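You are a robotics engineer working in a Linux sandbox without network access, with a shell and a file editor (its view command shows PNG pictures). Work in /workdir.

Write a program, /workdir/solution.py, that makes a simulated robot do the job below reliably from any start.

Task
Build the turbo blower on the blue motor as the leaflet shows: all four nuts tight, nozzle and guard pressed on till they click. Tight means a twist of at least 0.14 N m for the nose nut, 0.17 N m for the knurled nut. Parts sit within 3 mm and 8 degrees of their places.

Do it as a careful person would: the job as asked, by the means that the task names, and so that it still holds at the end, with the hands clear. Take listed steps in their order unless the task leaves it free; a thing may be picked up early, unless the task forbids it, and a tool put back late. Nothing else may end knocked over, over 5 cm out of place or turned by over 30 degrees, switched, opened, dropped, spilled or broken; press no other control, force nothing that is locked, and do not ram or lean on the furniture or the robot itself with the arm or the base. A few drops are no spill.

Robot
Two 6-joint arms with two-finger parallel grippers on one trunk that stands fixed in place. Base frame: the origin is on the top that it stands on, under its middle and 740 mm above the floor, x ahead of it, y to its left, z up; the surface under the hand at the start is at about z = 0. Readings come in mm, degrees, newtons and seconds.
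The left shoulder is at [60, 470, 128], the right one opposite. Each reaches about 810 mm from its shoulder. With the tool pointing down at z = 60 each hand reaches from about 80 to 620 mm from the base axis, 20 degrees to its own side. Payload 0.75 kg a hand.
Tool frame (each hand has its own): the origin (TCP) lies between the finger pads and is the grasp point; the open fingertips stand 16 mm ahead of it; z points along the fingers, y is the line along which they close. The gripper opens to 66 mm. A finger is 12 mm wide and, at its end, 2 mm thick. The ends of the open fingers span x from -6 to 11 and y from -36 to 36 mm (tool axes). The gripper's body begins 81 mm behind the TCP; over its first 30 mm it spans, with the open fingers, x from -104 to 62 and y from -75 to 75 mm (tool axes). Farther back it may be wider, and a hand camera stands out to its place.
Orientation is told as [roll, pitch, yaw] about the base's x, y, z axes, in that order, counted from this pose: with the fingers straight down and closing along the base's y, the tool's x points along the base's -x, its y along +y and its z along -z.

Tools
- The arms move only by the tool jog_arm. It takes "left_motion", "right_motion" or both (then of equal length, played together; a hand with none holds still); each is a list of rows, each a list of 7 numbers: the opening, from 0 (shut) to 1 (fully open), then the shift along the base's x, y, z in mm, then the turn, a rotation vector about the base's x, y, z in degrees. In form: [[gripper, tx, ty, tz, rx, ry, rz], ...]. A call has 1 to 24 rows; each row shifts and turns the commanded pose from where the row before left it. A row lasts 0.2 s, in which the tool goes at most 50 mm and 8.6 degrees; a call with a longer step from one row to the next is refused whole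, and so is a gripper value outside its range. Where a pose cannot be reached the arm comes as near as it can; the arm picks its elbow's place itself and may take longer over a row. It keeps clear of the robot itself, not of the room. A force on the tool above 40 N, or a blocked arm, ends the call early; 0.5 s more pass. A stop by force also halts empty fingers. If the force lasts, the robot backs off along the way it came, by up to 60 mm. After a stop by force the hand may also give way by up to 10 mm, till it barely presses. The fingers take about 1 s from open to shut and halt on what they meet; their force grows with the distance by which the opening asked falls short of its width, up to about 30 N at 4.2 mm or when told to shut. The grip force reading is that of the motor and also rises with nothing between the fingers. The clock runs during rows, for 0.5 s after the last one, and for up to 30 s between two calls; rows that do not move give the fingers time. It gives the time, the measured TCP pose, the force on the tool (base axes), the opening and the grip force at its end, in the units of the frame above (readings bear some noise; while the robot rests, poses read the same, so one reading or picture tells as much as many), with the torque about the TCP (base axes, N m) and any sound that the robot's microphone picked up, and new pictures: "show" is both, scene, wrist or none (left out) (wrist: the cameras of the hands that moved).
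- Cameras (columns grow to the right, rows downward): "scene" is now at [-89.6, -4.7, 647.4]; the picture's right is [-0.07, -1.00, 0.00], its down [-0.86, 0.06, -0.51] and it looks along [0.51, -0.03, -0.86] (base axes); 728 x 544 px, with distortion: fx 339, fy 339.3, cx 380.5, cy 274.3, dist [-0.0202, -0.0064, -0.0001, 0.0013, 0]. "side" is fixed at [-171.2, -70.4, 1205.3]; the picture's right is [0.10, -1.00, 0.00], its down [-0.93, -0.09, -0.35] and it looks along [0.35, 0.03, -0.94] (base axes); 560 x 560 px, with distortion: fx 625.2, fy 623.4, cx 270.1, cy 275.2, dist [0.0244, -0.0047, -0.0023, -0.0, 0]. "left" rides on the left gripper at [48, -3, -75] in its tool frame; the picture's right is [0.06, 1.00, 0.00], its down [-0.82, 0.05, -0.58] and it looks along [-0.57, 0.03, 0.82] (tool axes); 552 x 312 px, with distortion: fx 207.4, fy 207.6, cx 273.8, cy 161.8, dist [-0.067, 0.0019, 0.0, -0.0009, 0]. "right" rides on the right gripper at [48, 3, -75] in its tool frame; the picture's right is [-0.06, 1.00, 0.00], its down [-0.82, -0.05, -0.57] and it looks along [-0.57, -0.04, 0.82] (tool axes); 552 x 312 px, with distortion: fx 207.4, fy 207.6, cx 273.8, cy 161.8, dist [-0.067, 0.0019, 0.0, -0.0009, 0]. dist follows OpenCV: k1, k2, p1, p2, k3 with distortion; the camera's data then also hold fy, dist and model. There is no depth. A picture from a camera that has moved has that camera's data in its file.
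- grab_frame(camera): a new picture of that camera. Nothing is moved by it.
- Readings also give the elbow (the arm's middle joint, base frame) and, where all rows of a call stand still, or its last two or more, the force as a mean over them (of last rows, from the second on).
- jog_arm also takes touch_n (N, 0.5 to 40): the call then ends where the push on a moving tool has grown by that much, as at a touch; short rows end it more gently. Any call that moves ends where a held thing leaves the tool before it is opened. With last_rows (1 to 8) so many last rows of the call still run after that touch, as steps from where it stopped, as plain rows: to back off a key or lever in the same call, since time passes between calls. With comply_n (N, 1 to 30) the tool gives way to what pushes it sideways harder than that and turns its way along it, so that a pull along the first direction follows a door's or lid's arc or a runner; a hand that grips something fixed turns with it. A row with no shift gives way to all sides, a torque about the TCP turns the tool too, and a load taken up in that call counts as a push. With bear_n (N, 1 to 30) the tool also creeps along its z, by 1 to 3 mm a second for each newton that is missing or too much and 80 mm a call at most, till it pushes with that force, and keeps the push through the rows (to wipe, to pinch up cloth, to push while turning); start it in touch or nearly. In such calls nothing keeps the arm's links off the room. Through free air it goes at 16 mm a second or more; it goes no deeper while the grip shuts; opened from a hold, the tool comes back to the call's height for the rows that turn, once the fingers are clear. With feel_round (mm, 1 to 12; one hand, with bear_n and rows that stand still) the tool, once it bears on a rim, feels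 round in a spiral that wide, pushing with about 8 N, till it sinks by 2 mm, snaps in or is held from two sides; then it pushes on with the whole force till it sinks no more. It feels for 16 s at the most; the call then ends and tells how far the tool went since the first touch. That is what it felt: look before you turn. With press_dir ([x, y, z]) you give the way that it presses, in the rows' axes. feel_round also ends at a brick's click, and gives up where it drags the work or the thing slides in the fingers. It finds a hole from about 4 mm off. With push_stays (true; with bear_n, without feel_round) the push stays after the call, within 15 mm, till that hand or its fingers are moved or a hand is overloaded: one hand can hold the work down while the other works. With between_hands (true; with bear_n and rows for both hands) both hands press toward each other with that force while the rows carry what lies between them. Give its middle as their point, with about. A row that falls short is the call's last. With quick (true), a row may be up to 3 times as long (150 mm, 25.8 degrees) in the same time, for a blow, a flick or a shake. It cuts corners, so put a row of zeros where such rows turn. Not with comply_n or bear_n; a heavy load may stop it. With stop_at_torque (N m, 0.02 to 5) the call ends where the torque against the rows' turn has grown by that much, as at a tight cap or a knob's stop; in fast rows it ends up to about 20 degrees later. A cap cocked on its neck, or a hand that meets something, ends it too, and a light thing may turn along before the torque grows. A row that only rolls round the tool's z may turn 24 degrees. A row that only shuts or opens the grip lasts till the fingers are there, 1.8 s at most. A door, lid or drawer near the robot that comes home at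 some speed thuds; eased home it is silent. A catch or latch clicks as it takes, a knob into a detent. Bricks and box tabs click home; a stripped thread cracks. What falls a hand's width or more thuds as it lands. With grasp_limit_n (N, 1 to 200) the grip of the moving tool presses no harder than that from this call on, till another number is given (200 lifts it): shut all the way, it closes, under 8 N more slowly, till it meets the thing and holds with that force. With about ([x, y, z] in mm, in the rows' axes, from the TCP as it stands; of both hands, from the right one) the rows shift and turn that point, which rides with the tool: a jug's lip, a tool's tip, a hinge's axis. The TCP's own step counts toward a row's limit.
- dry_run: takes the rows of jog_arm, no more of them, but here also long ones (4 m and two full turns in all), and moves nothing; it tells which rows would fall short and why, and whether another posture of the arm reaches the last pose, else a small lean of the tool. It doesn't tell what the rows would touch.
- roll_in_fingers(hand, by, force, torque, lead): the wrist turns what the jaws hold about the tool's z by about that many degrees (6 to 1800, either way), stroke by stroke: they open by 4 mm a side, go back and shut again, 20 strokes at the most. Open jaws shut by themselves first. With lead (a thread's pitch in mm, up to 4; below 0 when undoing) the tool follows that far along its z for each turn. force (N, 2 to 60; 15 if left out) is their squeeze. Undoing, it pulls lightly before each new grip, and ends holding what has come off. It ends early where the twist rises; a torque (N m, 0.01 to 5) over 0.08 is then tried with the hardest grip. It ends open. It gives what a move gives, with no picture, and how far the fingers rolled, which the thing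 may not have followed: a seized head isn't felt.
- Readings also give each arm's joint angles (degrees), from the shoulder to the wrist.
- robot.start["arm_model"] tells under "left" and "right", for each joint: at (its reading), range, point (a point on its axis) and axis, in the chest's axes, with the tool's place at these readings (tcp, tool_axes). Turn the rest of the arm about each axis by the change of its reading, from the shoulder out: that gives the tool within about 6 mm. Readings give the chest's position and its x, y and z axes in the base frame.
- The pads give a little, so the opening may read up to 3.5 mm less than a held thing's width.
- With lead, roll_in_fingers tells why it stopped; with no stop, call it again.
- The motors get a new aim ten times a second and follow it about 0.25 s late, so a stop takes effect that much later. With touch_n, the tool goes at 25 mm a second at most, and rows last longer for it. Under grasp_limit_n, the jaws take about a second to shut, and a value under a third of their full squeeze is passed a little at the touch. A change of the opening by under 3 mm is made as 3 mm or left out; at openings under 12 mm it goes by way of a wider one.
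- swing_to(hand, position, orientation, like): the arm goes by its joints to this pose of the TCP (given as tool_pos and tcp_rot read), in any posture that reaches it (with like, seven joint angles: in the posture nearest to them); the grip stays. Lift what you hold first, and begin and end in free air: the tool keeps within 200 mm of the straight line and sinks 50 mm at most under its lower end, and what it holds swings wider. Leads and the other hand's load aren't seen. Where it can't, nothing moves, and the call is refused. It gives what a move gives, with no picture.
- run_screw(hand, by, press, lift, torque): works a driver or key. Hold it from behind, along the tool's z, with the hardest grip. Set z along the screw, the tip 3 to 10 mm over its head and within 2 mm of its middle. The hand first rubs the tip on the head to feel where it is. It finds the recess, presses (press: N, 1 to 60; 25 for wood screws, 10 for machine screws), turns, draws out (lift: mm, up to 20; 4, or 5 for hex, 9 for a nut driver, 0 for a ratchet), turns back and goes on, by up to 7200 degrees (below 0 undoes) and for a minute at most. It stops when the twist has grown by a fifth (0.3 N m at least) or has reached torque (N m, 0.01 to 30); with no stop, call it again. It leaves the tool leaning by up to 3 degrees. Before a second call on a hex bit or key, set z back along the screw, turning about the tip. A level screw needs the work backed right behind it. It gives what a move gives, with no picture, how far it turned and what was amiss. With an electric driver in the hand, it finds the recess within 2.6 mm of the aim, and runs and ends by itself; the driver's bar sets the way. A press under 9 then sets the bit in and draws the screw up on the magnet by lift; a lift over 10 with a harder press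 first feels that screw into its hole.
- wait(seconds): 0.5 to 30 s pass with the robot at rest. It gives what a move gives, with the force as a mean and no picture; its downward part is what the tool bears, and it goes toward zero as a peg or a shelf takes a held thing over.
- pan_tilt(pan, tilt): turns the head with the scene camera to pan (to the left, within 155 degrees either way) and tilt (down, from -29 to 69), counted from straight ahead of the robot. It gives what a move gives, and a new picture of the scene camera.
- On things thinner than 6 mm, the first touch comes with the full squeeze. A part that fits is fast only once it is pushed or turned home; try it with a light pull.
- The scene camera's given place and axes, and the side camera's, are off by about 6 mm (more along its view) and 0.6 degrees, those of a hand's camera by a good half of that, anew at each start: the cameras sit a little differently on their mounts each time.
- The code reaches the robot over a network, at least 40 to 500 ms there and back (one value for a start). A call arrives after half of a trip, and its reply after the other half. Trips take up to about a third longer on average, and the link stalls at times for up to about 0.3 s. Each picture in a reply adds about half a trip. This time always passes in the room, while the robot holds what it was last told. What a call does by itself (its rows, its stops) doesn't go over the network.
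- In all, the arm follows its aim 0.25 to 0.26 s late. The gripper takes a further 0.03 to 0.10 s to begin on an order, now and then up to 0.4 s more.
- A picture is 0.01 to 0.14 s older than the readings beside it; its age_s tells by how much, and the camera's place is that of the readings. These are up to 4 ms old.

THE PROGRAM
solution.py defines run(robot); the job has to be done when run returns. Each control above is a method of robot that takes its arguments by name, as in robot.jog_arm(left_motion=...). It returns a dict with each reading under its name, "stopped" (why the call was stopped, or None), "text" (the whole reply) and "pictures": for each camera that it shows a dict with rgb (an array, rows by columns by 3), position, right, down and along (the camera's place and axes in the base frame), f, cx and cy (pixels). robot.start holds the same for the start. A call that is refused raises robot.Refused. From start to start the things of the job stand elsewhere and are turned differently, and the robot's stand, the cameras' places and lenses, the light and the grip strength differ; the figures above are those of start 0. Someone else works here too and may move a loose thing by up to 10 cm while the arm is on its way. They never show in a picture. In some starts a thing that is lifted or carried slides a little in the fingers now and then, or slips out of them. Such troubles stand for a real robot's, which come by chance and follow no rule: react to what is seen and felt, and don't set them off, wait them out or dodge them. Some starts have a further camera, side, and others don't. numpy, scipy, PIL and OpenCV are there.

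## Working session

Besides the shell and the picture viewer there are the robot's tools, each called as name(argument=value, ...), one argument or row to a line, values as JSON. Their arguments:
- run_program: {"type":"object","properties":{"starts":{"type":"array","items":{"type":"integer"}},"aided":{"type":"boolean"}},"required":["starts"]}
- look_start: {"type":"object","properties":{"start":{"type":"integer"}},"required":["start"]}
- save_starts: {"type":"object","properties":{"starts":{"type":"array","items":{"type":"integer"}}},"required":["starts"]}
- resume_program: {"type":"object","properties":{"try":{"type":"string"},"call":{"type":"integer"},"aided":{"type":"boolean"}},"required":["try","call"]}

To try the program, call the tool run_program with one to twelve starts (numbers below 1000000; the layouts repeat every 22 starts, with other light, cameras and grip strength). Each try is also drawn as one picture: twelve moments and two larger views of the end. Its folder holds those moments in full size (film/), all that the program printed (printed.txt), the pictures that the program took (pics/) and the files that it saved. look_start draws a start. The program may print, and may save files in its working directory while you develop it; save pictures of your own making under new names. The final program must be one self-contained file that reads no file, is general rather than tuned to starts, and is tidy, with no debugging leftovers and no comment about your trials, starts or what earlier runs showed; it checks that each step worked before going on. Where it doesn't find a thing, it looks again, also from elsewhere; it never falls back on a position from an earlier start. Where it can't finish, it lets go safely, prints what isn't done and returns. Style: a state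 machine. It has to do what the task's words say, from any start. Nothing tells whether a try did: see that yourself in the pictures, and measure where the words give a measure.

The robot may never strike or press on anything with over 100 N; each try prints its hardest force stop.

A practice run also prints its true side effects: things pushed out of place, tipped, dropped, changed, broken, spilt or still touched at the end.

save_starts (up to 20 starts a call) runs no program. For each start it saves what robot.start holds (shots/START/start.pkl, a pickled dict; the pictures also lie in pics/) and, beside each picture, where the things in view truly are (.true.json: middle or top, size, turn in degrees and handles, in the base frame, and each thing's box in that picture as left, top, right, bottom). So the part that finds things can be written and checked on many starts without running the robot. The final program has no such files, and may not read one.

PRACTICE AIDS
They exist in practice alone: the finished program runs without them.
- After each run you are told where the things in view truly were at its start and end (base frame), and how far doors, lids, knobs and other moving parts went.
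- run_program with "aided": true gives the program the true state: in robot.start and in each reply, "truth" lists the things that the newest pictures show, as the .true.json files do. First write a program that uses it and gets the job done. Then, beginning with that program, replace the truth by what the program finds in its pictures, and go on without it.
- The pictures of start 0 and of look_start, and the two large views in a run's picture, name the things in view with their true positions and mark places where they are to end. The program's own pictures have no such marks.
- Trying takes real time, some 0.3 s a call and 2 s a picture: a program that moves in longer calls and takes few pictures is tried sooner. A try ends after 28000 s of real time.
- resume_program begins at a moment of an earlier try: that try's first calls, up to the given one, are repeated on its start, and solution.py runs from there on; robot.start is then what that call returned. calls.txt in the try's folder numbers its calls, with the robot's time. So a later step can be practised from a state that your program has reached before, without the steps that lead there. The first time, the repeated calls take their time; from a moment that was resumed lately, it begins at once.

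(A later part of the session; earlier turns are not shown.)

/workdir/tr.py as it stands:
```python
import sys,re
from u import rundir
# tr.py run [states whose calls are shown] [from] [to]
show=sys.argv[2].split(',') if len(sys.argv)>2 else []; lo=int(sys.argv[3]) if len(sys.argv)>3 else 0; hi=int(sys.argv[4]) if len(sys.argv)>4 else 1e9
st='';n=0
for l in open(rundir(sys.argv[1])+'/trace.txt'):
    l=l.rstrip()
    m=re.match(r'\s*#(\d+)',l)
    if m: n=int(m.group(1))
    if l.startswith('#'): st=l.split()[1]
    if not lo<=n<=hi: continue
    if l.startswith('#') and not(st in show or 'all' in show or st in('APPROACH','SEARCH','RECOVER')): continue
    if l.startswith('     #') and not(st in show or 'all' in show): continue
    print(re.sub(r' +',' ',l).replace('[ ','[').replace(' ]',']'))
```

```bash
cd /workdir && cat src/h_plan.py src/k_look.py
```

```text
# ---------------------------------------------------------------- the leaflet's steps, and how to hold each part

def tipped(back, height, tilt, yaw=0.0, aside=0.0):
    """A vane's pose in its slot's frame: its thin end drawn back from the slot's, at this height and tipped down."""
    return shift(back - 15, aside, height) @ pose(rz(yaw) @ ry(-tilt)) @ shift(15)


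class Step:
    """One part to fit. seats: its poses on the motor, of which any free one will do. It first meets the motor `entry` mm
    above its seat, and left to itself it `stays` so far above it. A nut is then turned till it has the twist `needed`;
    for a part that is pressed home, `pressing` is the fingers' opening and the height on the part where they end."""

    def __init__(self, kind, seats, entry, stays=0.0, needed=0.0, pressing=None, clicks=False):
        self.kind, self.seats, self.entry, self.stays = kind, seats, entry, stays
        self.needed, self.pressing, self.clicks = needed, pressing, clicks
        self.lead_in = tipped(11, entry + 5, 8) if kind is VANE else shift(z=entry + 5)


def on_shaft(kind, height, **options):
    return Step(kind, [shift(z=height)], SHAFT_TOP - height, **options)


NUT_SEAT, NOZZLE_SEAT, GUARD_SEAT = CASING_SEAT + np.array([LUG_TOP, INLET_TOP - 10.3, INLET_TOP + 19])
STEPS = ([on_shaft(BEARING, -34.5, stays=7, pressing=(17.5, 22)), on_shaft(COLLAR, -12.5)]
         + [Step(VANE, [slot @ shift(z=-SLOT_DEPTH) for slot in SLOTS], SLOT_DEPTH, pressing=(1, VANE.height))] * 7
         + [on_shaft(IMPELLER, SHAFT_STEP), on_shaft(SLEEVE, 48), on_shaft(NOSE_NUT, 62.8, stays=6, needed=0.14),
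            on_shaft(CASING, CASING_SEAT)]
         + [Step(KNURLED_NUT, [stud @ shift(z=NUT_SEAT) for stud in STUDS], STUD_TOP - NUT_SEAT, stays=7.5, needed=0.17)] * 3
         + [Step(NOZZLE, [shift(z=NOZZLE_SEAT)], 9, stays=1, pressing=(40, 27), clicks=True),
            Step(GUARD, [shift(z=GUARD_SEAT)], 7, stays=2, pressing=(5, 23.6), clicks=True)])
BACK_OFF = 55.0
TURNS = np.array([pose(rz(angle)) for angle in range(0, 360, 15)])


class Grips:
    """The ways to hold a kind of part, as the tool's poses in its frame. The tool comes from one of its sides,
    slanting about the line along which the fingers close, and in a tight place also rolled."""

    def __init__(self, kind):
        nut = kind in (NOSE_NUT, KNURLED_NUT)
        sides = [a + b for a in range(0, 360, 90) for b in (-20, 0, 20)] if kind is VANE else range(0, 360, 15)
        steepest = 140 if len(kind.rests) > 1 else 50
        slants = sorted([*range(-steepest, steepest + 1, 10), -5, 5])
        rolls = (-24, -12, 0, 12, 24) if kind.width < 40 else (0,)
        self.side, self.slant, self.roll = np.reshape(np.meshgrid(sides, slants, rolls), (3, -1))
        askew = np.abs(wrap(4 * self.side) / 4) * (kind is VANE)
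        self.lengthwise = (kind is VANE) & (np.abs(np.sin(np.radians(self.side))) > 0.7)
        self.widths = np.where(self.lengthwise, 30, kind.width + askew / 5)
        self.plain = (self.roll == 0) & (askew == 0)
        self.fitting = self.plain & ~self.lengthwise & (np.abs(self.slant) <= (10 if nut or kind in (NOZZLE, GUARD) else 40))
        self.risk = (self.roll / 12) ** 2 + askew / 10 * (1 + 3 * self.lengthwise) + self.lengthwise
        if kind is CASING:  # the studs' lugs must show beside the fingers
            self.risk += 3 * (np.abs(wrap(self.side[:, None] + 180 - STUD_ANGLES)).min(1) < 28)
        wide = kind.points[norm(kind.points[:, :2]) > self.widths.max() / 2 + 3]
        shelf = SLOT_DEPTH + 3.5 if kind is VANE else wide[:, 2].max() + 3.5 if len(wide) else -9
        dip = 5 * np.abs(np.sin(np.radians(self.slant))) + kind.width / 2 * np.abs(np.sin(np.radians(self.roll)))
        self.tools = np.tile(np.eye(4), (len(self.side), 1, 1))
        self.tools[:, :3, :3] = about(2, self.side) @ about(1, self.slant) @ about(0, self.roll) @ DOWN
        self.tools[:, 0, 3] = 5 * (kind is VANE) * ~self.lengthwise  # by its thick end, which is the last to go into a slot
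        self.tools[:, 2, 3] = np.maximum(kind.tips + 2, shelf + dip)
        self.risk[self.tools[:, 2, 3] > kind.height - 2] = np.inf
        self.tools = self.tools @ shift(0 if nut else -3, 0, -14)


GRIPS = {kind: Grips(kind) for kind in KINDS}


def opening_for(width):
    return min(width + 12, FULL_OPENING)


def tilt_of(tools):
    return np.degrees(np.arccos(np.clip(-tools[..., 2, 2], -1, 1)))


def remoteness(tools, other):
    """How far poses are from another, a degree counting as a millimetre."""
    cosine = ((tools[..., :3, :3] * other[:3, :3]).sum((-1, -2)) - 1) / 2
    return norm(tools[..., :3, 3] - other[:3, 3]) + np.degrees(np.arccos(np.clip(cosine, -1, 1)))


def tightness(gap):
    return np.where(gap > 0.8, 4 * np.clip(1 - gap / 9, 0, 1) ** 2, np.inf)


def kept_above(tools, width, level):
    """The same poses, raised as far as needed to keep the fingertips' corners just over a level."""
    corners = block((-1.6, 8.5), (-width / 2 - 1, width / 2 + 1), (16,))
    tools = tools.copy()
    tools[..., 2, 3] += np.maximum(level + 0.2 - placed(tools, corners)[..., 2].min(-1), 0)
    return tools


def reach_costs(arm, solids, tools, opening, outside=None):
    """How awkward it is to work in each of these poses and to come straight from a pose outside; infinite if impossible."""
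    outside = tools @ shift(z=-BACK_OFF) if outside is None else outside
    costs = np.where(tilt_of(tools) < 62, (tilt_of(tools) / 35) ** 2, np.inf)
    away = lambda share: (tools + share * (outside - tools))[np.isfinite(costs)]
    for share, weight in ((0, 1), (1, 0.5)):
        if np.isfinite(costs).any():
            costs[np.isfinite(costs)] += weight * arm.strain(away(share), opening)
    gap = np.min([gaps(solids, away(share), hand_balls(opening)) for share in (0, 0.15, 0.35, 0.6, 1)], 0)
    costs[np.isfinite(costs)] += tightness(gap)
    return costs


def stances(kind, frame):
    """The poses that describe a part as it lies: a reversible one may count either end as its top."""
    other = frame @ pose(INVERTED, kind.height * UP)
    return [stance for stance in (frame, other) if stance[2, 2] > -0.7] if kind.reversible else [frame]


def squared(kind, hold):
    """The pose in the fingers of a part that has turned till it lies flat against their pads."""
    across = hold[1, :3]
    flat = unit(across * (1, 1, 0)) if kind is not VANE else np.sign(across) * (np.abs(across) == np.abs(across).max())
    axis = hold[:3, :3] @ unit(np.cross(flat, across))
    return shift(*FINGERTIPS) @ pose(turn(axis * angle_between(flat, across))) @ shift(*-FINGERTIPS) @ hold


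class Choice:
    """An arm, its tool's pose and the part's pose that goes with it."""

    def __init__(self, cost=np.inf, arm=None, tool=None, part=None, width=0.0, seat=None):
        self.cost, self.arm, self.tool, self.part, self.width, self.seat = cost, arm, tool, part, width, seat

    def __lt__(self, other):
        return self.cost < other.cost


def presser(arms, solids, spot, opening):
    """The arm and the tool's pose in which the fingers' ends best push straight down on a spot, and that point of them."""
    choices = []
    for arm, slant in itertools.product(arms, range(-12, 13, 3)):
        tip = np.array([3.5 - np.clip(slant, -4, 4), 0, 16])
        tools = shift(*spot) @ TURNS @ pose(ry(slant) @ DOWN) @ shift(*-tip)
        cramped = np.clip(7 - gaps(solids, shift(z=3) @ tools, hand_balls(opening)), 0, 7) / 2
        costs = (arm.strain(tools) + arm.strain(shift(z=20) @ tools) / 4 + remoteness(tools, arm.tool) / 1000
                 + cramped + (slant / 8) ** 2 + norm(spot - SHOULDERS[arm.side]) / 80)
        choices.append((Choice(costs.min(), arm, tools[costs.argmin()]), tip))
    return min(choices, key=lambda entry: entry[0])


class Planner:
    """Chooses how to take a loose part, and where to put it: into a seat, or onto the bench to be taken anew."""

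    def __init__(self, arms, room, step, seats, thing):
        self.arms, self.step, self.kind, self.thing = arms, step, step.kind, thing
        self.solids = room.solids(without=thing)
        self.seats = [(seat, room.motor @ seat) for seat in seats]
        self.grips = grips = GRIPS[self.kind]
        self.fitting = {arm: np.full(len(grips.tools), np.inf) for arm in arms}
        for arm, fitting in self.fitting.items():
            fitting[grips.fitting] = np.min([self.seat_costs(arm, frame, grips.tools[grips.fitting])
                                             for _, frame in self.seats], 0)
            for slant in set(grips.slant) if self.kind.round else ():
                fitting[grips.fitting & (grips.slant == slant)] = fitting[grips.slant == slant].min()
        self.detour = min(fitting.min() for fitting in self.fitting.values()) + 2 + 2 * thing.moves

    def seat_costs(self, arm, parts, tools):
        """parts: poses of the seated part; tools: poses of the tool in the part's frame."""
        lift = max(0, 9 - self.kind.tips - self.step.seats[0][2, 3])
        return 2 * reach_costs(arm, self.solids, shift(z=lift) @ parts @ tools, self.kind.width + 3,
                               shift(z=7) @ parts @ self.step.lead_in @ tools)

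    def grip(self, frame, level, plain):
        grips, choices = self.grips, [Choice()]
        standing = (tilt_of(grips.tools) / 35) ** 2 + tightness(gaps([], grips.tools, hand_balls(30)))
        standing = np.where(tilt_of(grips.tools) < 62, standing, 9).clip(0, 9)
        for arm, stance, width in itertools.product(self.arms, stances(self.kind, frame), set(grips.widths)):
            tools = stance @ grips.tools
            even = np.abs(tools[:, 2, 1]) < np.sin(np.radians(np.abs(grips.roll) + 9))
            these = np.flatnonzero((grips.widths == width) & even & (grips.plain if plain else ~grips.plain))
            tools = kept_above(tools[these], width, level)
            costs = (reach_costs(arm, self.solids, tools, opening_for(width))
                     + (grips.risk + np.minimum(self.fitting[arm], self.detour + standing))[these])
            if self.kind is VANE and stance[2, 2] < 0.7:
                costs += (tilt_of(tools) / 22) ** 2  # slanted fingertips get little of its thin end
            tools, costs = tools[np.isfinite(costs)], costs[np.isfinite(costs)]
            if len(costs):
                costs += self.drawbacks(arm, tools, carry(stance, self.kind.middle))
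                choices.append(Choice(costs.min(), arm, tools[costs.argmin()], stance, width))
        return min(choices)

    def drawbacks(self, arm, tools, middle):
        """For each grip: that the part is out of sight on the way in, that the hand is elsewhere, that it has failed."""
        outside = tools @ shift(z=-BACK_OFF)
        unseen = sight_gaps(self.solids, middle, (outside @ arm.mount)[:, :3, 3]) < min(self.kind.radius / 2, 6)
        elsewhere = np.minimum(remoteness(outside, arm.aimed) / 60, 0.7)
        failed = sum(remoteness(tools, tool) < 25 for tool in self.thing.failed_grips)
        return 2.5 * unseen + elsewhere + 1.5 * failed

    def take(self):
        thing = self.thing
        choice = self.grip(thing.pose, thing.level, True)
        if choice.cost < self.detour + 1 or thing.flat:
            return choice
        return min(choice, self.grip(thing.pose, thing.level, False))

    def shove(self):
        """The shut fingers' pose behind the part, and the part's pose at a better place to which they can push it."""
        thing, points = self.thing, np.concatenate(self.thing.hulls)
        moves = (spokes(range(0, 360, 15)) * np.reshape((30, 55), (2, 1, 1))).reshape(-1, 3)
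        room = distances(self.solids, points + np.linspace(0, 1, 6)[:, None, None, None] * moves[:, None]).min((2, 3))
        moves = moves[room[1:].min(0) > np.minimum(room[0] - 1, 2)]
        room = distances(self.solids, thing.middle + moves[:, None] + np.outer((0, 35, 70), UP)).min((1, 2))
        moves, room = (values[np.argsort(-room)[:20]] for values in (moves, np.minimum(room, 60)))
        costs = [min(self.grip(shift(*move) @ thing.pose, thing.level, True).cost, self.detour + 16) for move in moves] - room / 12
        choices = [Choice()]
        for i in np.argsort(costs):
            if costs[i] < min(choices).cost:
                choices += [self.pusher(arm, moves[i], costs[i]) for arm in self.arms]
        return min(choices)

    def pusher(self, arm, move, cost):
        """The best way for one arm to push the part so far with the very ends of its fingers."""
        thing, balls, way = self.thing, hand_balls(0), unit(move)
        own = np.array([solid(hull) for hull in thing.hulls])
        tools = shift(*thing.middle[:2], thing.level - 20) @ leaning(np.random.default_rng(thing.moves), 700, 180, 45)
        tools = kept_above(tools @ shift(*-FINGERTIPS), 2, thing.level + 1.5)
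        tools = tools[arm.strain(tools, 0) < 4]
        if not len(tools):
            return Choice()
        backs = np.arange(0, self.kind.radius + 25, 2.0)
        clear = [(distances(own, placed(tools, balls) - back * way).min(-1) - balls[:, 3]).min(-1) > 5 for back in backs]
        backs = backs[np.argmax(clear, 0)]
        tools[:, :3, 3] -= backs[:, None] * way
        costs = (cost + (backs - backs.min()) / 3 + 3 * (thing.flat and thing.pose[:3, 0] @ way > 0.5)
                 + reach_costs(arm, np.concatenate([self.solids, own]), tools, 0)
                 + reach_costs(arm, self.solids, shift(*move + 5 * way) @ tools, 0)
                 + tightness(gaps(self.solids, shift(*move / 2) @ tools, balls)))
        return Choice(costs.min(), arm, tools[costs.argmin()], shift(*move) @ thing.pose)

    def into_seat(self, arm, hold):
        choices = [Choice()]
        slant = tilt_of(inv(hold))
        lengthwise = self.kind is VANE and abs(hold[1, 0]) > 0.5
        if slant < (14 if self.step.needed or self.step.clicks else 46) and not lengthwise:
            for seat, frame in self.seats:
                parts = frame @ (TURNS if self.kind.round else TURNS[:1])
                costs = self.seat_costs(arm, parts, inv(hold))
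                choices.append(Choice(costs.min(), arm, parts[costs.argmin()] @ inv(hold), parts[costs.argmin()], seat=seat))
        return min(choices)

    def free_spots(self, arm):
        """Places on the bench with room for the part and the fingers, well apart, the most handy first."""
        spots = grid_of(450, 15) + (300, 0, 0)
        spots = spots[(spots[:, 0] > 60) & (spots[:, 0] < 460)]
        room = distances(self.solids, spots[:, None] + np.outer((5, 40, 75), UP)).min((1, 2)) - self.kind.radius
        spots, room = spots[room > 12], room[room > 12]
        far = {other: norm(spots[:, :2] - SHOULDERS[other.side][:2]) for other in self.arms}
        stretch = {other: np.clip((d - 430) / 110, 0, None) ** 2 + np.clip((280 - d) / 60, 0, None) ** 2
                   for other, d in far.items()}
        worry = (stretch[arm] + np.min([stretch[other] + min(self.fitting[other].min(), 20) for other in self.arms], 0)
                 + 4 * np.clip(1 - room / 80, 0, 1) ** 2 + norm(spots - arm.tool[:3, 3]) / 600)
        chosen = []
        for spot in spots[np.argsort(worry)]:
            if all(norm(spot - other) > 45 for other in chosen):
                chosen.append(spot)
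                yield spot

    def onto_bench(self, arm, hold, width):
        choices = [Choice()]
        for number, spot in enumerate(self.free_spots(arm)):
            for rest in self.kind.rests[:2]:
                parts = shift(*spot) @ TURNS @ self.kind.resting(rest)
                if self.kind.round and rest is not UPRIGHT:
                    parts = parts @ pose(rz(bearing_of(-hold[1, :2]) + 90))
                    parts = np.concatenate([parts, parts @ pose(rz(180))])
                tools = parts @ inv(hold)
                costs = reach_costs(arm, self.solids, tools, opening_for(width))
                for i in np.argsort(costs)[:1 if self.kind.round and rest is UPRIGHT else 6]:
                    if np.isfinite(costs[i]):
                        choices.append(Choice(costs[i] + self.grip(parts[i], 0, True).cost, arm, tools[i], parts[i]))
                if np.isfinite(min(choices).cost):
                    break
            if number >= (2 if np.isfinite(min(choices).cost) else 12):
                break
        return min(choices)

    def put(self, arm, hold, width, trusted):
        choice = self.into_seat(arm, hold) if trusted else Choice()
        if choice.cost > self.detour + 0.5:
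            aside = self.onto_bench(arm, hold, width)
            aside.cost += 2 + 2 * self.thing.moves
            choice = min(choice, aside)
        return choice
# ---------------------------------------------------------------- a close look at one part

def turned_onto_lugs(view, kind, frame, covered):
    """The casing's pose turned about its axis till it meets the holes in its lugs, if they show; any other part's as it is."""
    if kind is not CASING:
        return frame
    edges = kind.shape.edges(carry(inv(frame), view.pose[:3, 3]))
    holes = edges[(norm(edges.points[:, :2]) > 71) & (edges.cue == DARK)]
    frames = frame @ np.array([pose(rz(yaw)) for yaw in np.arange(-25, 25.1, 0.5)])
    scores = edge_scores(view, holes, frames, covered)
    return frames[scores.argmax()] if scores.max() > 0.48 else frame


def sharpen(view, kind, frame, doubt, covered=None):
    """Fit a part that rests on a level, within so many mm of a guess."""
    turning = not kind.round or abs(frame[2, 2]) < 0.9
    middle = shift(*carry(frame, kind.middle))
    starts = []
    for yaw in (-12, -6, 0, 6, 12) if turning else (0,):
        turned = middle @ pose(rz(yaw)) @ inv(middle) @ frame
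        edges = kind.shape.edges(carry(inv(turned), view.pose[:3, 3]))
        frames = shifted(turned, grid_of(doubt, 1.0))
        scores = edge_scores(view, edges[::len(edges.points) // 70 + 1], frames, covered)
        starts.append((scores.max(), frames[scores.argmax()]))
    start = max(starts, key=lambda entry: entry[0])[1]
    spread = spread_about(shift(*carry(start, kind.middle)), start, (2, 2, 0.8, 0.3, 0.3, 6 if turning else 0.01))
    fit = fit_shape(view, kind.shape, start, spread, (4, 3, 2, 1.5, 1.5), covered)
    start = turned_onto_lugs(view, kind, fit.pose, covered)
    return fit if start is fit.pose else fit_shape(view, kind.shape, start, spread, (2, 1.5, 1.5), covered)


def examine(view, paint, thing, covered):
    """Of all that a thing may be, and all the ways it may lie, the kind and the fit that a close picture bears out best."""
    pixel, reach = view.pixels(thing.middle), int(doubt_of(thing) * view.scale(thing.middle))
    score, frame = best_cover(view, paint, thing.kind, thing.pose, reach)
    guesses = [(score * (1 if thing.kind is VANE else 1.08), thing.kind, frame)]
    for kind in (BEARING, KNURLED_NUT) if thing.kind.paint is Paint.BRASS else (thing.kind,):
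        for rest in kind.rests:
            score, frame = covers(view, paint, kind, rest, pixel, reach, thing.level)[0]
            guesses.append((score, kind, frame))
            if kind is VANE:
                middle = shift(*carry(frame, kind.middle))
                score, frame = best_cover(view, paint, kind, middle @ pose(rz(180)) @ inv(middle) @ frame, 6)
                guesses.append((score, kind, frame))
    most = max(score for score, _, _ in guesses)
    fits = [(score / most if most > 9 else 0, kind, sharpen(view, kind, frame, 3, covered)) for score, kind, frame in guesses]
    return max(fits, key=lambda entry: entry[0] + entry[2].share)[1:]


def fit_displaced(view, shape, guess, axes, tight, loose, covered):
    """Fit a part that should be within the tight deviations (along and about these axes) but may be within the loose."""
    spread = spread_about(axes, guess, tight)
    near = fit_shape(view, shape, guess, spread, (5, 4, 3, 2, 1.5, 1.5), covered)
    spread = spread_about(axes, guess, loose)
    steps = np.random.default_rng(0).uniform(-1.6, 1.6, (1500, 6)) * loose
    frames = np.tile(np.eye(4), (len(steps), 1, 1))
    frames[:, :3, :3], frames[:, :3, 3] = Rotation.from_rotvec(steps[:, 3:], degrees=True).as_matrix(), steps[:, :3]
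    frames = axes @ frames @ inv(axes) @ guess
    edges = shape.edges(carry(inv(guess), view.pose[:3, 3]))
    scores = edge_scores(view, edges[::len(edges.points) // 70 + 1], frames, covered)
    far = max((fit_shape(view, shape, guess, spread, (5, 4, 3, 2, 1.5, 1.5), covered, start)
               for start in (near.pose, *frames[np.argsort(-scores)[:2]])), key=lambda fit: fit.share)
    best = far if near.share < 0.45 and far.share > near.share + 0.2 else near
    best.both = near, far
    return best


def in_hand(view, kind, hold):
    """Fit a part that the fingers hold; they hide nothing of what lies between them."""
    guess = view.tool @ hold
    covered = view.covered & ~view.cover([carry(guess, kind.hulls[0])], 3, onto=0 * view.covered)
    for _ in range(2):
        fit = fit_displaced(view, kind.shape, guess, view.tool @ shift(3, 0, 14), np.array([1, 0.5, 0.5, 0.7, 0.7, 2]),
                            np.array([3, 0.6, 3.5, 1.2, 8, 3]), covered)
        guess = turned_onto_lugs(view, kind, fit.pose, covered)
        if remoteness(guess, fit.pose) < 1.2:
            break
    return fit


def on_motor(view, kind, seat):
    """Fit a part that was left in its seat, where one end of a vane may have stayed up."""
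    if kind is not VANE:
        return fit_displaced(view, Seated(kind.shape, {BEARING: 14, SLEEVE: 8}.get(kind, 0)), seat, seat,
                             np.array([0.6, 0.6, 0.5, 0.6, 0.6, 1]), np.array([0.7, 0.7, 5, 1, 1, 1]), view.covered)
    middle = seat @ shift(*kind.middle)
    spread = spread_about(middle, seat, (1.5, 0.7, 2, 1.5, 8, 1.5))
    starts = [middle @ pose(ry(tilt), rise * UP) @ shift(*-kind.middle)
              for tilt, rise in ((0, 0), (8, 2), (-8, 2), (16, 4), (-16, 4), (0, SLOT_DEPTH))]
    fits = [fit_shape(view, SEATED_VANE_SHAPE, seat, spread, (4, 3, 2, 1.5, 1.5), start=start) for start in starts]
    return max(fits, key=lambda fit: fit.share + 0.1 * (fit is fits[0]))
```

```bash
cd /workdir && sed -n 288,304p src/m_build.py; cat src/e_arm.py; cat build.py; cat devtail.py 2>/dev/null | head -120
```

```text
        if not choice.arm:
            raise Blocked("there is no place for the %s" % self.thing.kind.name)
        self.choice = choice
        outside = shift(z=18) @ choice.part if choice.seat is None else choice.part @ self.step.lead_in
        if self.check_hold(self.go(self.arm, shift(z=7) @ outside @ inv(self.hold), look=True)) > 6:
            return State.CARRY
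        choice.tool = choice.part @ inv(self.hold)
        return State.SET_DOWN if choice.seat is None else State.SLOT if self.thing.kind is VANE else State.INSERT

    def set_down(self):
        arm, choice = self.arm, self.choice
        foot = self.hold[:3, 3]
        arm.slide(shift(z=4) @ choice.tool, 8)
        arm.settle(shift(z=4) @ choice.tool, foot, 2.0, 1.0)
        arm.slide(shift(z=-2) @ choice.tool, 2)
        arm.grip(opening_for(self.width))
        self.thing.pose = shift(*(carry(arm.tool, foot) - choice.part[:3, 3]) * (1, 1, 0)) @ choice.part
# ---------------------------------------------------------------- an arm

SHOULDERS = {"left": np.array([60.0, 470.0, 128.0]), "right": np.array([60.0, -470.0, 128.0])}
MIRROR = {"left": np.array([-1, 1, 1, -1, 1, -1]), "right": np.ones(6)}
UPPER_ARM, FOREARM, HAND = np.array([60.0, 0.0, 300.0]), 300.0, 199.7
JOINT_LOW, JOINT_HIGH = np.array([-120, -85, 25, -120, 15, -166]), np.array([120, 66, 166, 120, 117, 166])
FRICTION = np.array([0.12, 0.5, 0.4, 0.1, 0.2, 0.16])  # degrees by which each joint trails its aim
TURNAROUND = np.array([0.05, 0.1, 0.15, 0.1, 0.1, 0.1])  # travel over which that allowance changes sides
LOAD_FRICTION, SAG = np.array([(0, 1.15, 0, 0, 0, 0), (0, 2.72, 1.2, 0, 0, 0)])  # degrees for each metre of lever
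STIFFNESS = np.array([4.5, 4.5, 10, 1, 1, 1])  # N m for each degree off the aim
FULL_OPENING = 66.0
FINGERTIPS = np.array([3, 0, 14.0])  # in the tool's frame
BASE_BALLS = np.array([(39, 25, -71, 65), (39, -25, -71, 65), (-16, 46, -65, 59), (-16, -46, -65, 59)])  # from the shoulder
SHIELD_BALLS = np.array([(3, 0, 5.5, 17), (-2, 2, -35, 31), (-1, 2.5, -61, 41),  # of the hand; these part with the fingers
                        (-3.5, 67.5, -112, 30), (66, 0, -111, 11), (-108, 26, -116, 9)])
FINGER_LINES = np.array([(8.51, 0.11, 16), (-1.64, -0.08, 16), (-18.31, 4.56, -30), (13.21, 13.67, -10.32)])


def about(axis, angles):
    return Rotation.from_rotvec(np.multiply.outer(angles, np.eye(3)[axis]), degrees=True).as_matrix()


def chain(side, joints):
    """The elbow, the wrist and the tool's pose at these joint angles (one set or many)."""
    q = np.moveaxis(joints * MIRROR[side], -1, 0)
    upper = about(2, q[0]) @ about(1, q[1])
    fore = upper @ about(1, q[2])
    tool = np.zeros((*fore.shape[:-2], 4, 4))
    tool[..., :3, :3] = fore @ about(2, q[3]) @ about(1, q[4]) @ about(2, q[5])
    elbow = SHOULDERS[side] + upper @ UPPER_ARM
    wrist = elbow + FOREARM * fore[..., 2]
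    tool[..., :3, 3], tool[..., 3, 3] = wrist + HAND * tool[..., :3, 2], 1
    return elbow, wrist, tool


def forward(side, joints):
    return chain(side, joints)[2]


def inverse(side, tool):
    """Joint angles with the elbow up; for a pose that is too far, those of the stretched arm."""
    wrist = tool[..., :3, 3] - HAND * tool[..., :3, 2] - SHOULDERS[side]
    upper, crank = norm(UPPER_ARM), np.arctan2(UPPER_ARM[0], UPPER_ARM[2])
    bend = np.arccos(np.clip((norm(wrist) ** 2 - upper ** 2 - FOREARM ** 2) / (2 * upper * FOREARM), -1, 1))
    waist = np.degrees(np.arctan2(wrist[..., 1], wrist[..., 0]))
    shoulder = np.degrees(np.arctan2(norm(wrist[..., :2]), wrist[..., 2]) - crank
                          - np.arctan2(FOREARM * np.sin(bend), upper + FOREARM * np.cos(bend)))
    elbow = np.degrees(bend + crank)
    m = np.swapaxes(about(2, waist) @ about(1, shoulder + elbow), -1, -2) @ tool[..., :3, :3]
    hand = np.degrees([np.arctan2(m[..., 1, 2], m[..., 0, 2]), np.arccos(np.clip(m[..., 2, 2], -1, 1)),
                       np.arctan2(m[..., 2, 1], -m[..., 2, 0])])
    return np.stack([waist, shoulder, elbow, *hand], -1) * MIRROR[side]


def base_gap(side, joints, opening):
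    """How much nearer to the arm's own base the robot would let the hand come: it keeps these two sets of balls apart."""
    tool = forward(side, joints)
    base = (SHOULDERS[side] + BASE_BALLS[:, :3] - tool[..., None, :3, 3]) @ tool[..., :3, :3]
    base[..., 1] = np.abs(base[..., 1])
    hand = SHIELD_BALLS[:, :3] + np.outer((1, 1, 1, 0, 0, 0), (0, opening / 2, 0))
    return (norm(base[..., None, :] - hand) - SHIELD_BALLS[:, 3] - BASE_BALLS[:, 3:]).min((-1, -2))


def finger_edges(width):
    """The outline of both fingers as the hand's camera sees it, in the tool's frame."""
    parts = []
    for flip in (np.array([1, 1, 1]), np.array([1, -1, 1])):
        near, far, far_root, near_root = (FINGER_LINES + (0, width / 2, 0)) * flip
        parts += [Edges.line(far, far + 0.75 * (far_root - far), (-1, -1, 0) * flip, DARK, 1.5),
                  Edges.line(near, near_root, flip, DARK, 1.8), Edges.line(near, far, (0, -1, 1) * flip, DARK, 2.0)]
    return Edges.join(parts)


def finger_hulls(width):
    near, far, far_root, near_root = FINGER_LINES + (0, width / 2, 0)
    corners = np.array([near, far, far + 1.9 * (far_root - far), near + 2.4 * (near_root - near),
                        (30, width / 2 + 28, -50), (-30, width / 2 + 28, -70)])
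    return [corners, corners * (1, -1, 1)]


class Halted(Exception):
    """A move ended early."""


class Arm:
    """One arm. Poses are true ones: the readings, corrected by the joints' zero errors once those are known."""

    def __init__(self, robot, side):
        self.robot, self.side = robot, side
        self.offsets = np.zeros(6)
        self.lean, self.trim = np.zeros(6), np.zeros(6)
        self.snapped = False
        self.read(robot.start)
        self.nominal_mount = inv(self.reading) @ View(robot.start["pictures"][side]).pose
        self.mount = self.nominal_mount
        self.opening = FULL_OPENING
        self.squeeze = None
        self.aim, self.goal, self.aim_known = self.reading, self.joints, False
        self.first_view = self.view(robot.start)

    def read(self, reply):
        roll, pitch, yaw = reply[self.side + "_tcp_rot"]
        self.reading = pose(rz(yaw) @ ry(pitch) @ rx(roll) @ DOWN, reply[self.side + "_tool_pos"])
        self.joints = inverse(self.side, self.reading)
        self.width = reply[self.side + "_gripper_width"]
        self.reply = reply
        self.snapped |= "snap" in str(reply.get("heard")) or "click" in str(reply.get("heard"))

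    @property
    def tool(self):
        return self.tool_at(self.joints)

    @property
    def aimed(self):
        """The pose that the arm was last sent to."""
        return self.tool_at(self.goal - self.trim)

    @property
    def hulls(self):
        elbow, wrist, tool = chain(self.side, self.joints + self.offsets)
        cube = block(*[(-42, 42)] * 3)
        hand = carry(tool, np.concatenate([block((-20, 20), (-50, 50), (20,)), block((-115, 65), (-82, 82), (-70, -135))]))
        return [np.concatenate(ends) for ends in ((cube + SHOULDERS[self.side], cube + elbow), (cube + elbow, cube + wrist),
                                                  (cube + wrist, hand))]

    def tool_at(self, joints):
        return forward(self.side, joints + self.offsets)

    def solve(self, tools):
        return inverse(self.side, tools) - self.offsets

    def strain(self, tools, opening=FULL_OPENING):
        """How awkward each pose is for the arm: 0 for an easy one, infinite for one that it cannot take."""
        joints = self.solve(tools)
        room = np.minimum(joints - JOINT_LOW, JOINT_HIGH - joints)
        room[..., 2] = np.minimum(room[..., 2], joints[..., 2] + self.offsets[2] - JOINT_LOW[2])
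        room = np.concatenate([room, base_gap(self.side, joints, opening)[..., None]], -1)
        near_limit = np.clip(1 - room / (10, 8, 22, 40, 12, 16, 20), 0, 1)
        return np.where((room > 0).all(-1), near_limit ** 2 @ (1, 1, 2, 1, 1, 1, 8), np.inf)

    def aim_for(self, joints):
        """The pose to command so that the soft joints come to rest at these angles, coming from the last goal."""
        self.lean = np.clip(self.lean + (joints - self.goal) / TURNAROUND, -1, 1)
        self.goal = joints
        elbow, _, tool = chain(self.side, joints)
        reach = [norm((point - SHOULDERS[self.side])[:2]) for point in (tool[:3, 3], elbow)]
        levers = np.array([0, reach[0], reach[0] - np.sign(joints[1] + 11.3) * reach[1], 0, 0, 0]) / 1000
        return forward(self.side, joints + (FRICTION + LOAD_FRICTION * levers) * self.lean - SAG * levers)

    def row(self, step=np.zeros(6)):
        return [float(np.clip((self.opening + 0.8) / 67.3, 0, 1)) if 0 < self.opening < 65 else float(self.opening > 0),
                *map(float, step)]

    def send(self, rows, look=False, **options):
        """Play rows; if they end early or the robot moves the aim itself, start afresh from the measured pose."""
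        if self.squeeze:
            options["grasp_limit_n"], self.squeeze = self.squeeze, None
        while rows:
            now, rows = rows[:24], rows[24:]
            self.read(self.robot.jog_arm(**{self.side + "_motion": now}, **options,
                                         show="wrist" if look and not rows else "none"))
            reason = self.reply["stopped"] or ("out of reach" if "out of reach" in self.reply["text"] else None)
            if reason or "bear_n" in options:
                self.forget_aim()
            if reason and "feel_round" not in options:
                raise Halted(reason)
        return self.view(self.reply) if look else None

    def forget_aim(self):
        self.aim, self.goal, self.aim_known = self.reading, self.joints, False
        self.lean, self.trim = np.zeros(6), np.zeros(6)

    def fix_aim(self):
        """In free air, give the arm an absolute aim, so that it is known again."""
        self.aim = self.aim_for(self.joints)
        yaw, pitch, roll = Rotation.from_matrix(self.aim[:3, :3] @ DOWN).as_euler("ZYX", degrees=True)
        self.read(self.robot.swing_to(hand=self.side, position=self.aim[:3, 3].tolist(),
                                      orientation=[float(roll), float(pitch), float(yaw)],
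                                      like=list(self.reply[self.side + "_joint angles"])))
        self.aim_known = True

    def follow(self, path, rest=1, openings=None, **options):
        """Go through these joint angles, one to a row."""
        rows = []
        for joints, self.opening in zip(path, [self.opening] * len(path) if openings is None else openings):
            aim = self.aim_for(joints)
            step = np.r_[aim[:3, 3] - self.aim[:3, 3], turn_vector(aim[:3, :3] @ self.aim[:3, :3].T)]
            count = int(max(norm(step[:3]) / 49, norm(step[3:]) / 8.5)) + 1
            rows += [self.row(step / count)] * count
            self.aim = aim
        return self.send(rows + [self.row()] * rest, **options)

    def slide(self, stops, pace=12.0, **options):
        """Go straight to a pose nearby, or through several, by pace mm a row, keeping the trim that settle has found."""
        tools = [self.aimed]
        for stop in np.reshape(stops, (-1, 4, 4)):
            start, step = tools[-1], untwist(inv(tools[-1]) @ stop)
            count = int(max(norm(step[:3]) / pace, norm(step[3:]) / 5)) + 1
            tools += [start @ twist(step * (i + 1) / count) for i in range(count)]
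        return self.follow(self.solve(np.array(tools[1:])) + self.trim, **options)

    def settle(self, tool, point, across, along=1.0, tries=6):
        """Nudge the arm till a point of the tool's frame is where that pose puts it, across and along the vertical."""
        for attempt in range(tries + 1):
            miss = carry(tool, point) - carry(self.tool, point)
            askew = norm(turn_vector(inv(self.tool) @ tool)) > 1.4
            if (norm(miss[:2]) < across and abs(miss[2]) < along and not askew) or attempt == tries:
                return miss
            if attempt and norm(miss) > 12:
                raise Halted("the %s arm does not come to its aim" % self.side)
            miss[2] *= abs(miss[2]) > 0.7 * along
            change = self.sparing_the_shoulder(tool if askew else shift(*miss) @ self.tool, point)
            if norm(turn_vector(inv(self.tool_at(self.joints + change)) @ tool)) > 1.2:
                change = self.solve(tool) - self.joints
            self.trim = self.trim + change
            self.follow([self.goal + change])

    def sparing_the_shoulder(self, tool, point):
        """How the other joints can bring a point of the tool to its place, at the price of a slight lean; the shoulder sticks."""
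        def errors(change):
            reached = self.tool_at(self.joints + np.insert(change, 1, 0))
            return np.r_[5 * carry(reached - tool, point), turn_vector(inv(reached) @ tool)]
        return np.insert(least_squares(errors, np.zeros(5), 2), 1, 0)

    def push(self, tool, point, force):
        """Aim so far beyond a pose in touch that the soft joints keep to it while a point of the tool pushes down."""
        joints = self.solve(tool) + self.trim
        heights = placed(self.tool_at(joints + 0.01 * np.eye(7, 6)), point[None])[:, 0, 2] / 1000
        torques = -force * (heights[:6] - heights[6]) / np.radians(0.01)
        self.follow(np.linspace(self.goal, joints + torques / STIFFNESS, 3)[1:], rest=4)

    def relax(self):
        """Aim at the place where the arm is, so that it does not creep on."""
        if self.lean[:5].any() or self.trim.any():
            self.goal, self.lean, self.trim = self.joints, np.zeros(6), np.zeros(6)
            self.follow([self.joints], rest=0)

    def roll(self, angle, pace=23.0, **options):
        """Turn the last joint alone, about the tool's z."""
        count = int(abs(angle) / pace) + 1
        rows = [self.row(np.r_[0, 0, 0, self.aim[:3, 2] * angle / count])] * count
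        self.aim = self.aim @ pose(rz(angle))
        self.goal = self.goal + np.eye(6)[5] * angle * MIRROR[self.side]
        return self.send(rows + [self.row()], **options)

    @property
    def rolled(self):
        return self.goal[5] * MIRROR[self.side][5]

    @property
    def twist(self):
        """The torque that works against a roll about the tool's z."""
        return float(-self.reading[:3, 2] @ self.reply[self.side + "_torque"])

    def grip(self, opening, squeeze=None, **options):
        if not self.aim_known:
            self.fix_aim()
        self.opening, self.squeeze = opening, squeeze
        return self.send([self.row()] * 3, **options)

    def view(self, reply):
        view = View(reply["pictures"][self.side])
        view.joints = inverse(self.side, view.pose @ inv(self.nominal_mount))
        view.tool = self.tool_at(view.joints)
        view.pose = view.tool @ self.mount
        view.covered = view.cover([carry(view.tool, hull) for hull in finger_hulls(self.width)], 3)
        return view

    def look(self):
        return self.send([self.row()], look=True)


import sys,glob,json,os
# usage: build.py final | build.py [k=v ...]
src='\n\n'.join(open(f).read().strip('\n')+'\n' for f in sorted(glob.glob('/workdir/src/*.py')))
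if sys.argv[1:]==['final']: open('/workdir/solution.py','w').write(src); sys.exit()
cfg={}
for a in sys.argv[1:]:
    k,v=a.split('=',1); cfg[k]=int(v) if v.lstrip('-').isdigit() else v
if 'from' in cfg:
    from u import rundir
    n,call=cfg['from'].split(':'); d=rundir(n); f=sorted(glob.glob(d+'/ck_%04d_*.pkl'%int(call)),key=os.path.getmtime)[0 if cfg.get('first',1) else -1]; cfg['ckpt']=f; cfg['call']=int(call); print(f)
parts=[src]+[open('/workdir/'+f).read() for f in('devlog.py','devtruth.py')]+['CFG=%r\n'%cfg,open('/workdir/'+cfg.get('exp','devexp')+'.py').read(),open('/workdir/devtail.py').read()]
open('/workdir/solution.py','w').write('\n'.join(parts)); compile('\n'.join(parts),'solution.py','exec')
import pickle, traceback, io, os, time
np.set_printoptions(precision=1,suppress=True,linewidth=200)
_G=globals()
def _named():
    d={}
    for k,v in list(_G.items()):
        if isinstance(v,type) and v.__module__==_G.get('__name__') or isinstance(v,Kind): d[id(v)]=('g',k)
    for i,s in enumerate(STEPS):
        d.setdefault(id(s),('s',i))
        for j,x in enumerate(s.seats): d.setdefault(id(x),('seat',(i,j)))
    for s in State: d[id(s)]=('e',s.name)
    return d
class _P(pickle.Pickler):
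    def persistent_id(s,o):
        if o is s.robot: return ('r',0)
        if isinstance(o,np.ndarray) and o.ndim==3 and o.size>1e5: return ('none',0)
        return s.names.get(id(o))
class _U(pickle.Unpickler):
    def persistent_load(s,p):
        return {'g':lambda:_G[p[1]],'s':lambda:STEPS[p[1]],'seat':lambda:STEPS[p[1][0]].seats[p[1][1]],'e':lambda:State[p[1]],'r':lambda:s.robot,'none':lambda:None}[p[0]]()
def dump_state(b,f):
    import gzip
    with gzip.open(f,'wb',1) as h: p=_P(h); p.robot=b.robot; p.names=_named(); p.dump({k:v for k,v in b.__dict__.items() if not callable(v) or k=='robot'})
def load_state(b,f):
    import gzip
    with gzip.open(f,'rb') as h: u=_U(h); u.robot=b.robot; b.__dict__.update(u.load())
LOG=None
_view_init=View.__init__
def _vi(s,p): _view_init(s,p); s.pic={k:v for k,v in p.items() if k!='rgb'}
View.__init__=_vi
def _true(kind,at,gate=60):
    T=[x for x in LOG.truth if TRUE_NAMES.get(x['name']) is kind and norm(np.array(x['centre'][:2])-at[:2])<gate]
    if not T: return ''
    x=min(T,key=lambda x:norm(np.array(x['centre'])-at)); return 'TRUE c%s z%s yaw %.0f tilt %.0f'%(np.array(x['centre']),np.array(x['foot_top_z']),x['yaw'],x['tilt'])
_depth=[0]
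def _logged_fit(name):
    f=_G[name]
    def g(view,*a,**k):
        _depth[0]+=1
        try: r=f(view,*a,**k)
        finally: _depth[0]-=1
        if _depth[0] or not LOG: return r
        if name=='examine': kind,fit=r; ref=a[1].pose
        else: kind,fit=a[0],r; ref=view.tool@a[1] if name=='in_hand' else a[1]
        LOG.note('fit',fn=name,kind=kind.name,pic=view.pic,cam=view.pose,tool=getattr(view,'tool',None),pose=fit.pose,share=fit.share,count=fit.count,ref=ref,covered=np.packbits(view.covered),truth=LOG.truth,both=[(x.pose,x.share) for x in getattr(fit,'both',())])
        both=getattr(fit,'both',None); mid=carry(fit.pose,kind.middle)
        print('   %s %s share %.2f n %d seen %.2f'%(name,kind.name,fit.share,fit.count,fit.seen),untwist(inv(ref)@fit.pose),'near %.2f far %.2f %s'%(both[0].share,both[1].share,untwist(inv(ref)@both[1].pose)) if both else '','at',mid,_true(kind,mid))
        return r
    _G[name]=g
for _n in ('sharpen','in_hand','examine','on_motor'): _logged_fit(_n)
_stock=take_stock
def take_stock(room,view,level=0.0):
    before=list(room.loose); r=_stock(room,view,level); sh=lambda t:'%s%s%s'%(t.kind.name.split()[-1],'' if t.upright else '~',t.middle[:2].round().astype(int))
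    d=['+'+sh(t) for t in room.loose if t not in before]+['-'+sh(t) for t in before if t not in room.loose]
    if d: print('   stock',view.pic.get('file'),*d)
    return r
_send=Arm.send
def _s(arm,rows,look=False,**o):
    try: return _send(arm,rows,look,**o)
    finally:
        b=BUILDER; extra=''
        if b.hold is not None and b.arm is arm and b.choice is not None and b.state.name not in('GRASP',): extra='rel %s'%untwist(inv(b.choice.part)@arm.tool@b.hold)
        elif b.state.name=='GRASP': extra='rel %s'%untwist(inv(b.choice.tool)@arm.tool)
        elif b.state.name=='PRESS': extra='tips %s tilt %.0f'%(carry(inv(b.choice.part)@arm.tool,(3.5,0,16)),tilt_of(arm.tool))
        elif b.state.name=='TIGHTEN': extra='tips %s tw %.2f rolled %.0f'%(carry(inv(b.choice.part)@arm.tool,(1,0,14)),arm.twist,arm.rolled)
        else: extra='at %s'%arm.tool[:3,3].round()
        r=arm.reply
        print('     #%d %s rows %d w %.1f gf %.0f F %s %s %s %s'%(LOG.n,arm.side[0],len(rows),arm.width,r[arm.side+'_grip_force'],np.round(r[arm.side+'_contact_force']),extra,o or '',(r['stopped'] or '').replace('; the commanded pose is now the measured one','')[:150]),r.get('heard') or '',r.get('the %s tool went since the first touch'%arm.side,''))
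Arm.send=_s
def run(robot):
    global LOG,BUILDER
    import sys
    out=sys.stdout; sys.stdout=open('trace.txt','w',buffering=1)
    LOG=robot=Logged(robot); b=BUILDER=Dev.__new__(Dev); troubles=[]
    if CFG.get('ckpt'):
        b.robot=robot; load_state(b,CFG['ckpt']); robot.n=CFG['call']
        for a in b.arms: a.read(robot.start)
    else: b.__init__(robot)
    try:
        while b.state is not State.DONE:
            dump_state(b,'ck_%04d_%s.pkl'%(robot.n,b.state.name))
            print('#%d %s %s left %d cpu %.0f'%(robot.n,b.state.name,b.step.kind.name if b.steps else '',len(b.steps),time.process_time()))
            if b.stop(): break
            n=b.setbacks; b.state=b.one() if hasattr(b,'one') else b.advance()
            if b.setbacks>n: print('!!',b.trouble); troubles.append('#%d %s'%(robot.n,b.trouble[:40]))
    except Exception:
        traceback.print_exc(file=sys.stdout); traceback.print_exc(limit=-2,file=out)
    sys.stdout=out; print('end',b.state.name,'left',len(b.steps),'built',len(b.room.built),'calls',robot.n,troubles[:5],len(troubles))
```

```bash
cd /workdir && python tr.py 44_34 all 360 400 | cut -c1-200 | head -60; grep '!!' runs/044_start34/trace.txt | cut -c1-200
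```

```text
 #360 r rows 2 w 14.3 gf 32 F [15. 24. 7.] rel [-1.6 0. 28.5 0. 0.1 -0.1]
 #361 r rows 2 w 14.3 gf 33 F [7. 14. 2.] rel [0. -0.1 28.6 0.1 0.1 -0.1]
 #362 r rows 9 w 14.3 gf 33 F [13. 22. 6.] rel [0.4 0.9 14.2 0.3 0. 0.1]
 in_hand spacer sleeve share 0.64 n 49 seen 1.00 [-0. -0.1 -0.1 -0.2 -0.1 0.] near 0.64 far 0.70 [0.1 -0.5 -1. -0.5 -0.2 0.1] at [319.1 1.5 152.] TRUE c[321. 0. 153.] z[145. 160.] yaw -27 tilt 1
 #363 r rows 5 w 14.3 gf 33 F [9. 15. 7.] rel [0.1 0.5 1.9 0.8 -0.1 0.2]
 in_hand spacer sleeve share 0.51 n 39 seen 1.00 [-0.1 -0.6 -0.3 0. 0.5 -0.3] near 0.51 far 0.57 [-0.2 -1.2 -2.4 1.8 1.4 -0.4] at [318.5 0.8 139.8] TRUE c[320. 0. 141.] z[133. 148.] yaw -27 tilt 2
#363 RELEASE spacer sleeve left 8 cpu 66
 #364 r rows 3 w 24.5 gf 0 F [12. 17. 4.] at [318. -3. 152.]
 #365 r rows 5 w 24.5 gf 0 F [-12. -20. -8.] at [318. -3. 183.]
#365 CHECK spacer sleeve left 8 cpu 66
 #366 r rows 1 w 24.5 gf 0 F [-12. -20. -8.] at [319. -2. 183.]
 on_motor spacer sleeve share 0.74 n 29 seen 1.00 [0.6 1. -0.2 -0.2 0.1 0.] near 0.74 far 0.67 [0.6 0.3 -2.8 -0.3 0.1 0.] at [318.4 2.2 137.6] TRUE c[320. 0. 138.] z[131. 146.] yaw -27 tilt 0
#366 NEXT nose nut left 7 cpu 66
#367 APPROACH nose nut left 7 cpu 67
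 #368 r rows 21 w 65.5 gf 0 F [8. 1. 4.] at [289. -472. 293.]
 #370 l rows 31 w 31.8 gf 0 F [2. -4. 6.] at [181. -205. 53.]
 examine nose nut share 0.53 n 32 seen 1.00 [0.7 -0.9 1. -9.4 -0. 0.] at [170.9 -241.9 9.3] TRUE c[169. -252. 10.] z[0. 20.] yaw 74 tilt 90
#370 APPROACH nose nut left 7 cpu 68
 #371 l rows 7 w 31.8 gf 0 F [6. -21. -5.] at [175. -193. 53.]
 examine nose nut share 0.62 n 32 seen 1.00 [0.3 0.2 2.7 -0. -0. 0.] at [170.2 -241. 9.] TRUE c[169. -252. 10.] z[0. 20.] yaw 74 tilt 90
#371 GRASP nose nut left 7 cpu 70
 #372 l rows 5 w 31.8 gf 0 F [-5. 21. 3.] rel [-0.3 0.8 -23.2 -0.1 -0. 0.3]
 sharpen nose nut share 0.59 n 30 seen 1.00 [-0.1 -1. 1.2 -7.8 -0. 0.] at [169.5 -239.8 9.1] TRUE c[169. -252. 10.] z[0. 20.] yaw 74 tilt 90
 #373 l rows 2 w 31.8 gf 0 F [6. -22. -8.] rel [-1. -0.2 -25.9 0.1 -0. 0.3]
 #374 l rows 6 w 31.8 gf 0 F [-6. 23. 3.] rel [-0.6 -1.9 -1.3 -0. 0.1 0.2]
 #375 l rows 2 w 31.8 gf 0 F [1. -5. 5.] rel [0.5 -1.9 -0.1 -0.1 -0.6 -0.]
 #376 l rows 2 w 31.8 gf 0 F [-0. 3. 5.] rel [0.5 0.5 -0.2 -0.5 -0.7 0.]
 #377 l rows 3 w 0.0 gf 26 F [1. -2. 3.] rel [1.4 2.2 0.2 -0.9 -0.8 0.2]
!! the fingers have not closed on the nose nut
#377 RECOVER nose nut left 7 cpu 70
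 #379 l rows 3 w 31.8 gf 0 F [-5. 19. 4.] at [173. -234. 18.]
 #380 l rows 8 w 31.8 gf 0 F [6. -19. -8.] at [176. -204. 46.]
#380 NEXT nose nut left 7 cpu 70
#381 APPROACH nose nut left 7 cpu 71
 #383 l rows 29 w 66.1 gf 0 F [11. -2. 6.] at [288. 472. 290.]
 #384 r rows 21 w 32.5 gf 0 F [2. 3. 6.] at [172. -203. 59.]
 examine nose nut share 0.92 n 61 seen 1.00 [0.4 1.4 0.4 7.1 -0. -0.] at [167.6 -260.5 8.6] TRUE c[167. -260. 10.] z[-2. 22.] yaw -15 tilt 90
#384 APPROACH nose nut left 7 cpu 73
 #385 r rows 6 w 32.5 gf 0 F [5. 13. -3.] at [175. -225. 59.]
 examine nose nut share 1.00 n 66 seen 1.00 [0.4 -0.1 -0.1 -0.6 -0. -0.] at [167.5 -260.6 8.2] TRUE c[167. -260. 10.] z[-2. 22.] yaw -15 tilt 90
#385 GRASP nose nut left 7 cpu 75
 #386 r rows 5 w 32.5 gf 0 F [3. 11. -3.] rel [1.2 0.1 -23.6 -0.1 0.5 0.]
 sharpen nose nut share 0.99 n 69 seen 1.00 [0.2 0.1 -0. 0.6 -0. -0.] at [167.5 -260.6 8.] TRUE c[167. -260. 10.] z[-2. 22.] yaw -15 tilt 90
 #387 r rows 2 w 32.5 gf 0 F [-0. -2. -5.] rel [-0.1 -0.1 -25.1 -0.1 0.1 -0.]
 #388 r rows 6 w 32.5 gf 0 F [-0. 3. 6.] rel [-2.2 0.3 1. 0. -0.1 -0.1]
 #389 r rows 2 w 32.5 gf 0 F [-3. -8. 1.] rel [0.3 0.3 1.4 -0.1 0.7 -0.1]
 #390 r rows 3 w 18.5 gf 33 F [-2. -3. 4.] rel [0.2 0. 1.3 -0. 0.7 -0.1]
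 #391 r rows 2 w 18.5 gf 32 F [0. -0. -9.] rel [3.7 0.2 -2.8 -0. 0.4 -0.]
 #392 r rows 8 w 18.5 gf 33 F [-1. -6. -4.] rel [4.1 -0.5 -52.9 0.1 0.4 0.1]
 in_hand nose nut share 0.84 n 59 seen 1.00 [1.8 -0.4 1.1 -1. 0.4 0.7] near 0.84 far 0.90 [3. -0.5 0.9 -1.4 -0.3 0.9] at [174.8 -228.6 50.9] TRUE c[175. -228. 54.] z[42. 66.] yaw -13 tilt 90
#392 CARRY nose nut left 7 cpu 75
 #393 r rows 23 w 18.5 gf 32 F [-1. 11. -6.] rel [-1.4 -2.3 24.3 0. 0.2 -0.2]
 in_hand nose nut share 0.79 n 55 seen 1.00 [-0.2 -0.2 -1.2 0.1 0.1 -0.1] near 0.79 far 0.79 [0.9 -0.4 -1.4 -0.5 -0.9 0.2] at [178.5 -212.6 35.8] TRUE c[176. -213. 37.] z[23. 50.] yaw -170 tilt 0
#393 SET_DOWN nose nut left 7 cpu 76
 #394 r rows 4 w 18.5 gf 33 F [-0. 0. 6.] rel [-1.2 -2.9 3.4 0. 0.2 0.]
 #395 r rows 2 w 18.5 gf 32 F [0. -8. 2.] rel [-0.3 0.2 3. -0.2 0.5 0.3]
 #396 r rows 2 w 18.5 gf 33 F [2. -6. 2.] rel [-0.3 0.6 3.5 -0.2 0.4 0.2]
 #397 r rows 4 w 18.5 gf 33 F [-2. -8. 15.] rel [0.2 0.7 1. -0.2 0.1 0.1]
 #398 r rows 3 w 32.2 gf 0 F [2. -3. 10.] rel [0.2 4.9 1.1 0.7 -0.2 0.7]
 #399 r rows 8 w 32.5 gf 0 F [2. -1. -9.] at [126. -209. 50.]
!! the fingers have not closed on the nose nut
!! stopped in row 7 (right hand): the held thing left the tool; the commanded pose is now the measured one
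!! stopped in row 1 (right hand): the force on the tool passed its limit at 40 N (the readings are from after the stop); the commanded pose is now the measured one
!! the knurled nut does not get tight
!! the knurled nut does not get tight
!! the knurled nut does not get tight
!! the knurled nut does not get tight
!! the knurled nut is not on its thread
!! the knurled nut does not get tight
```

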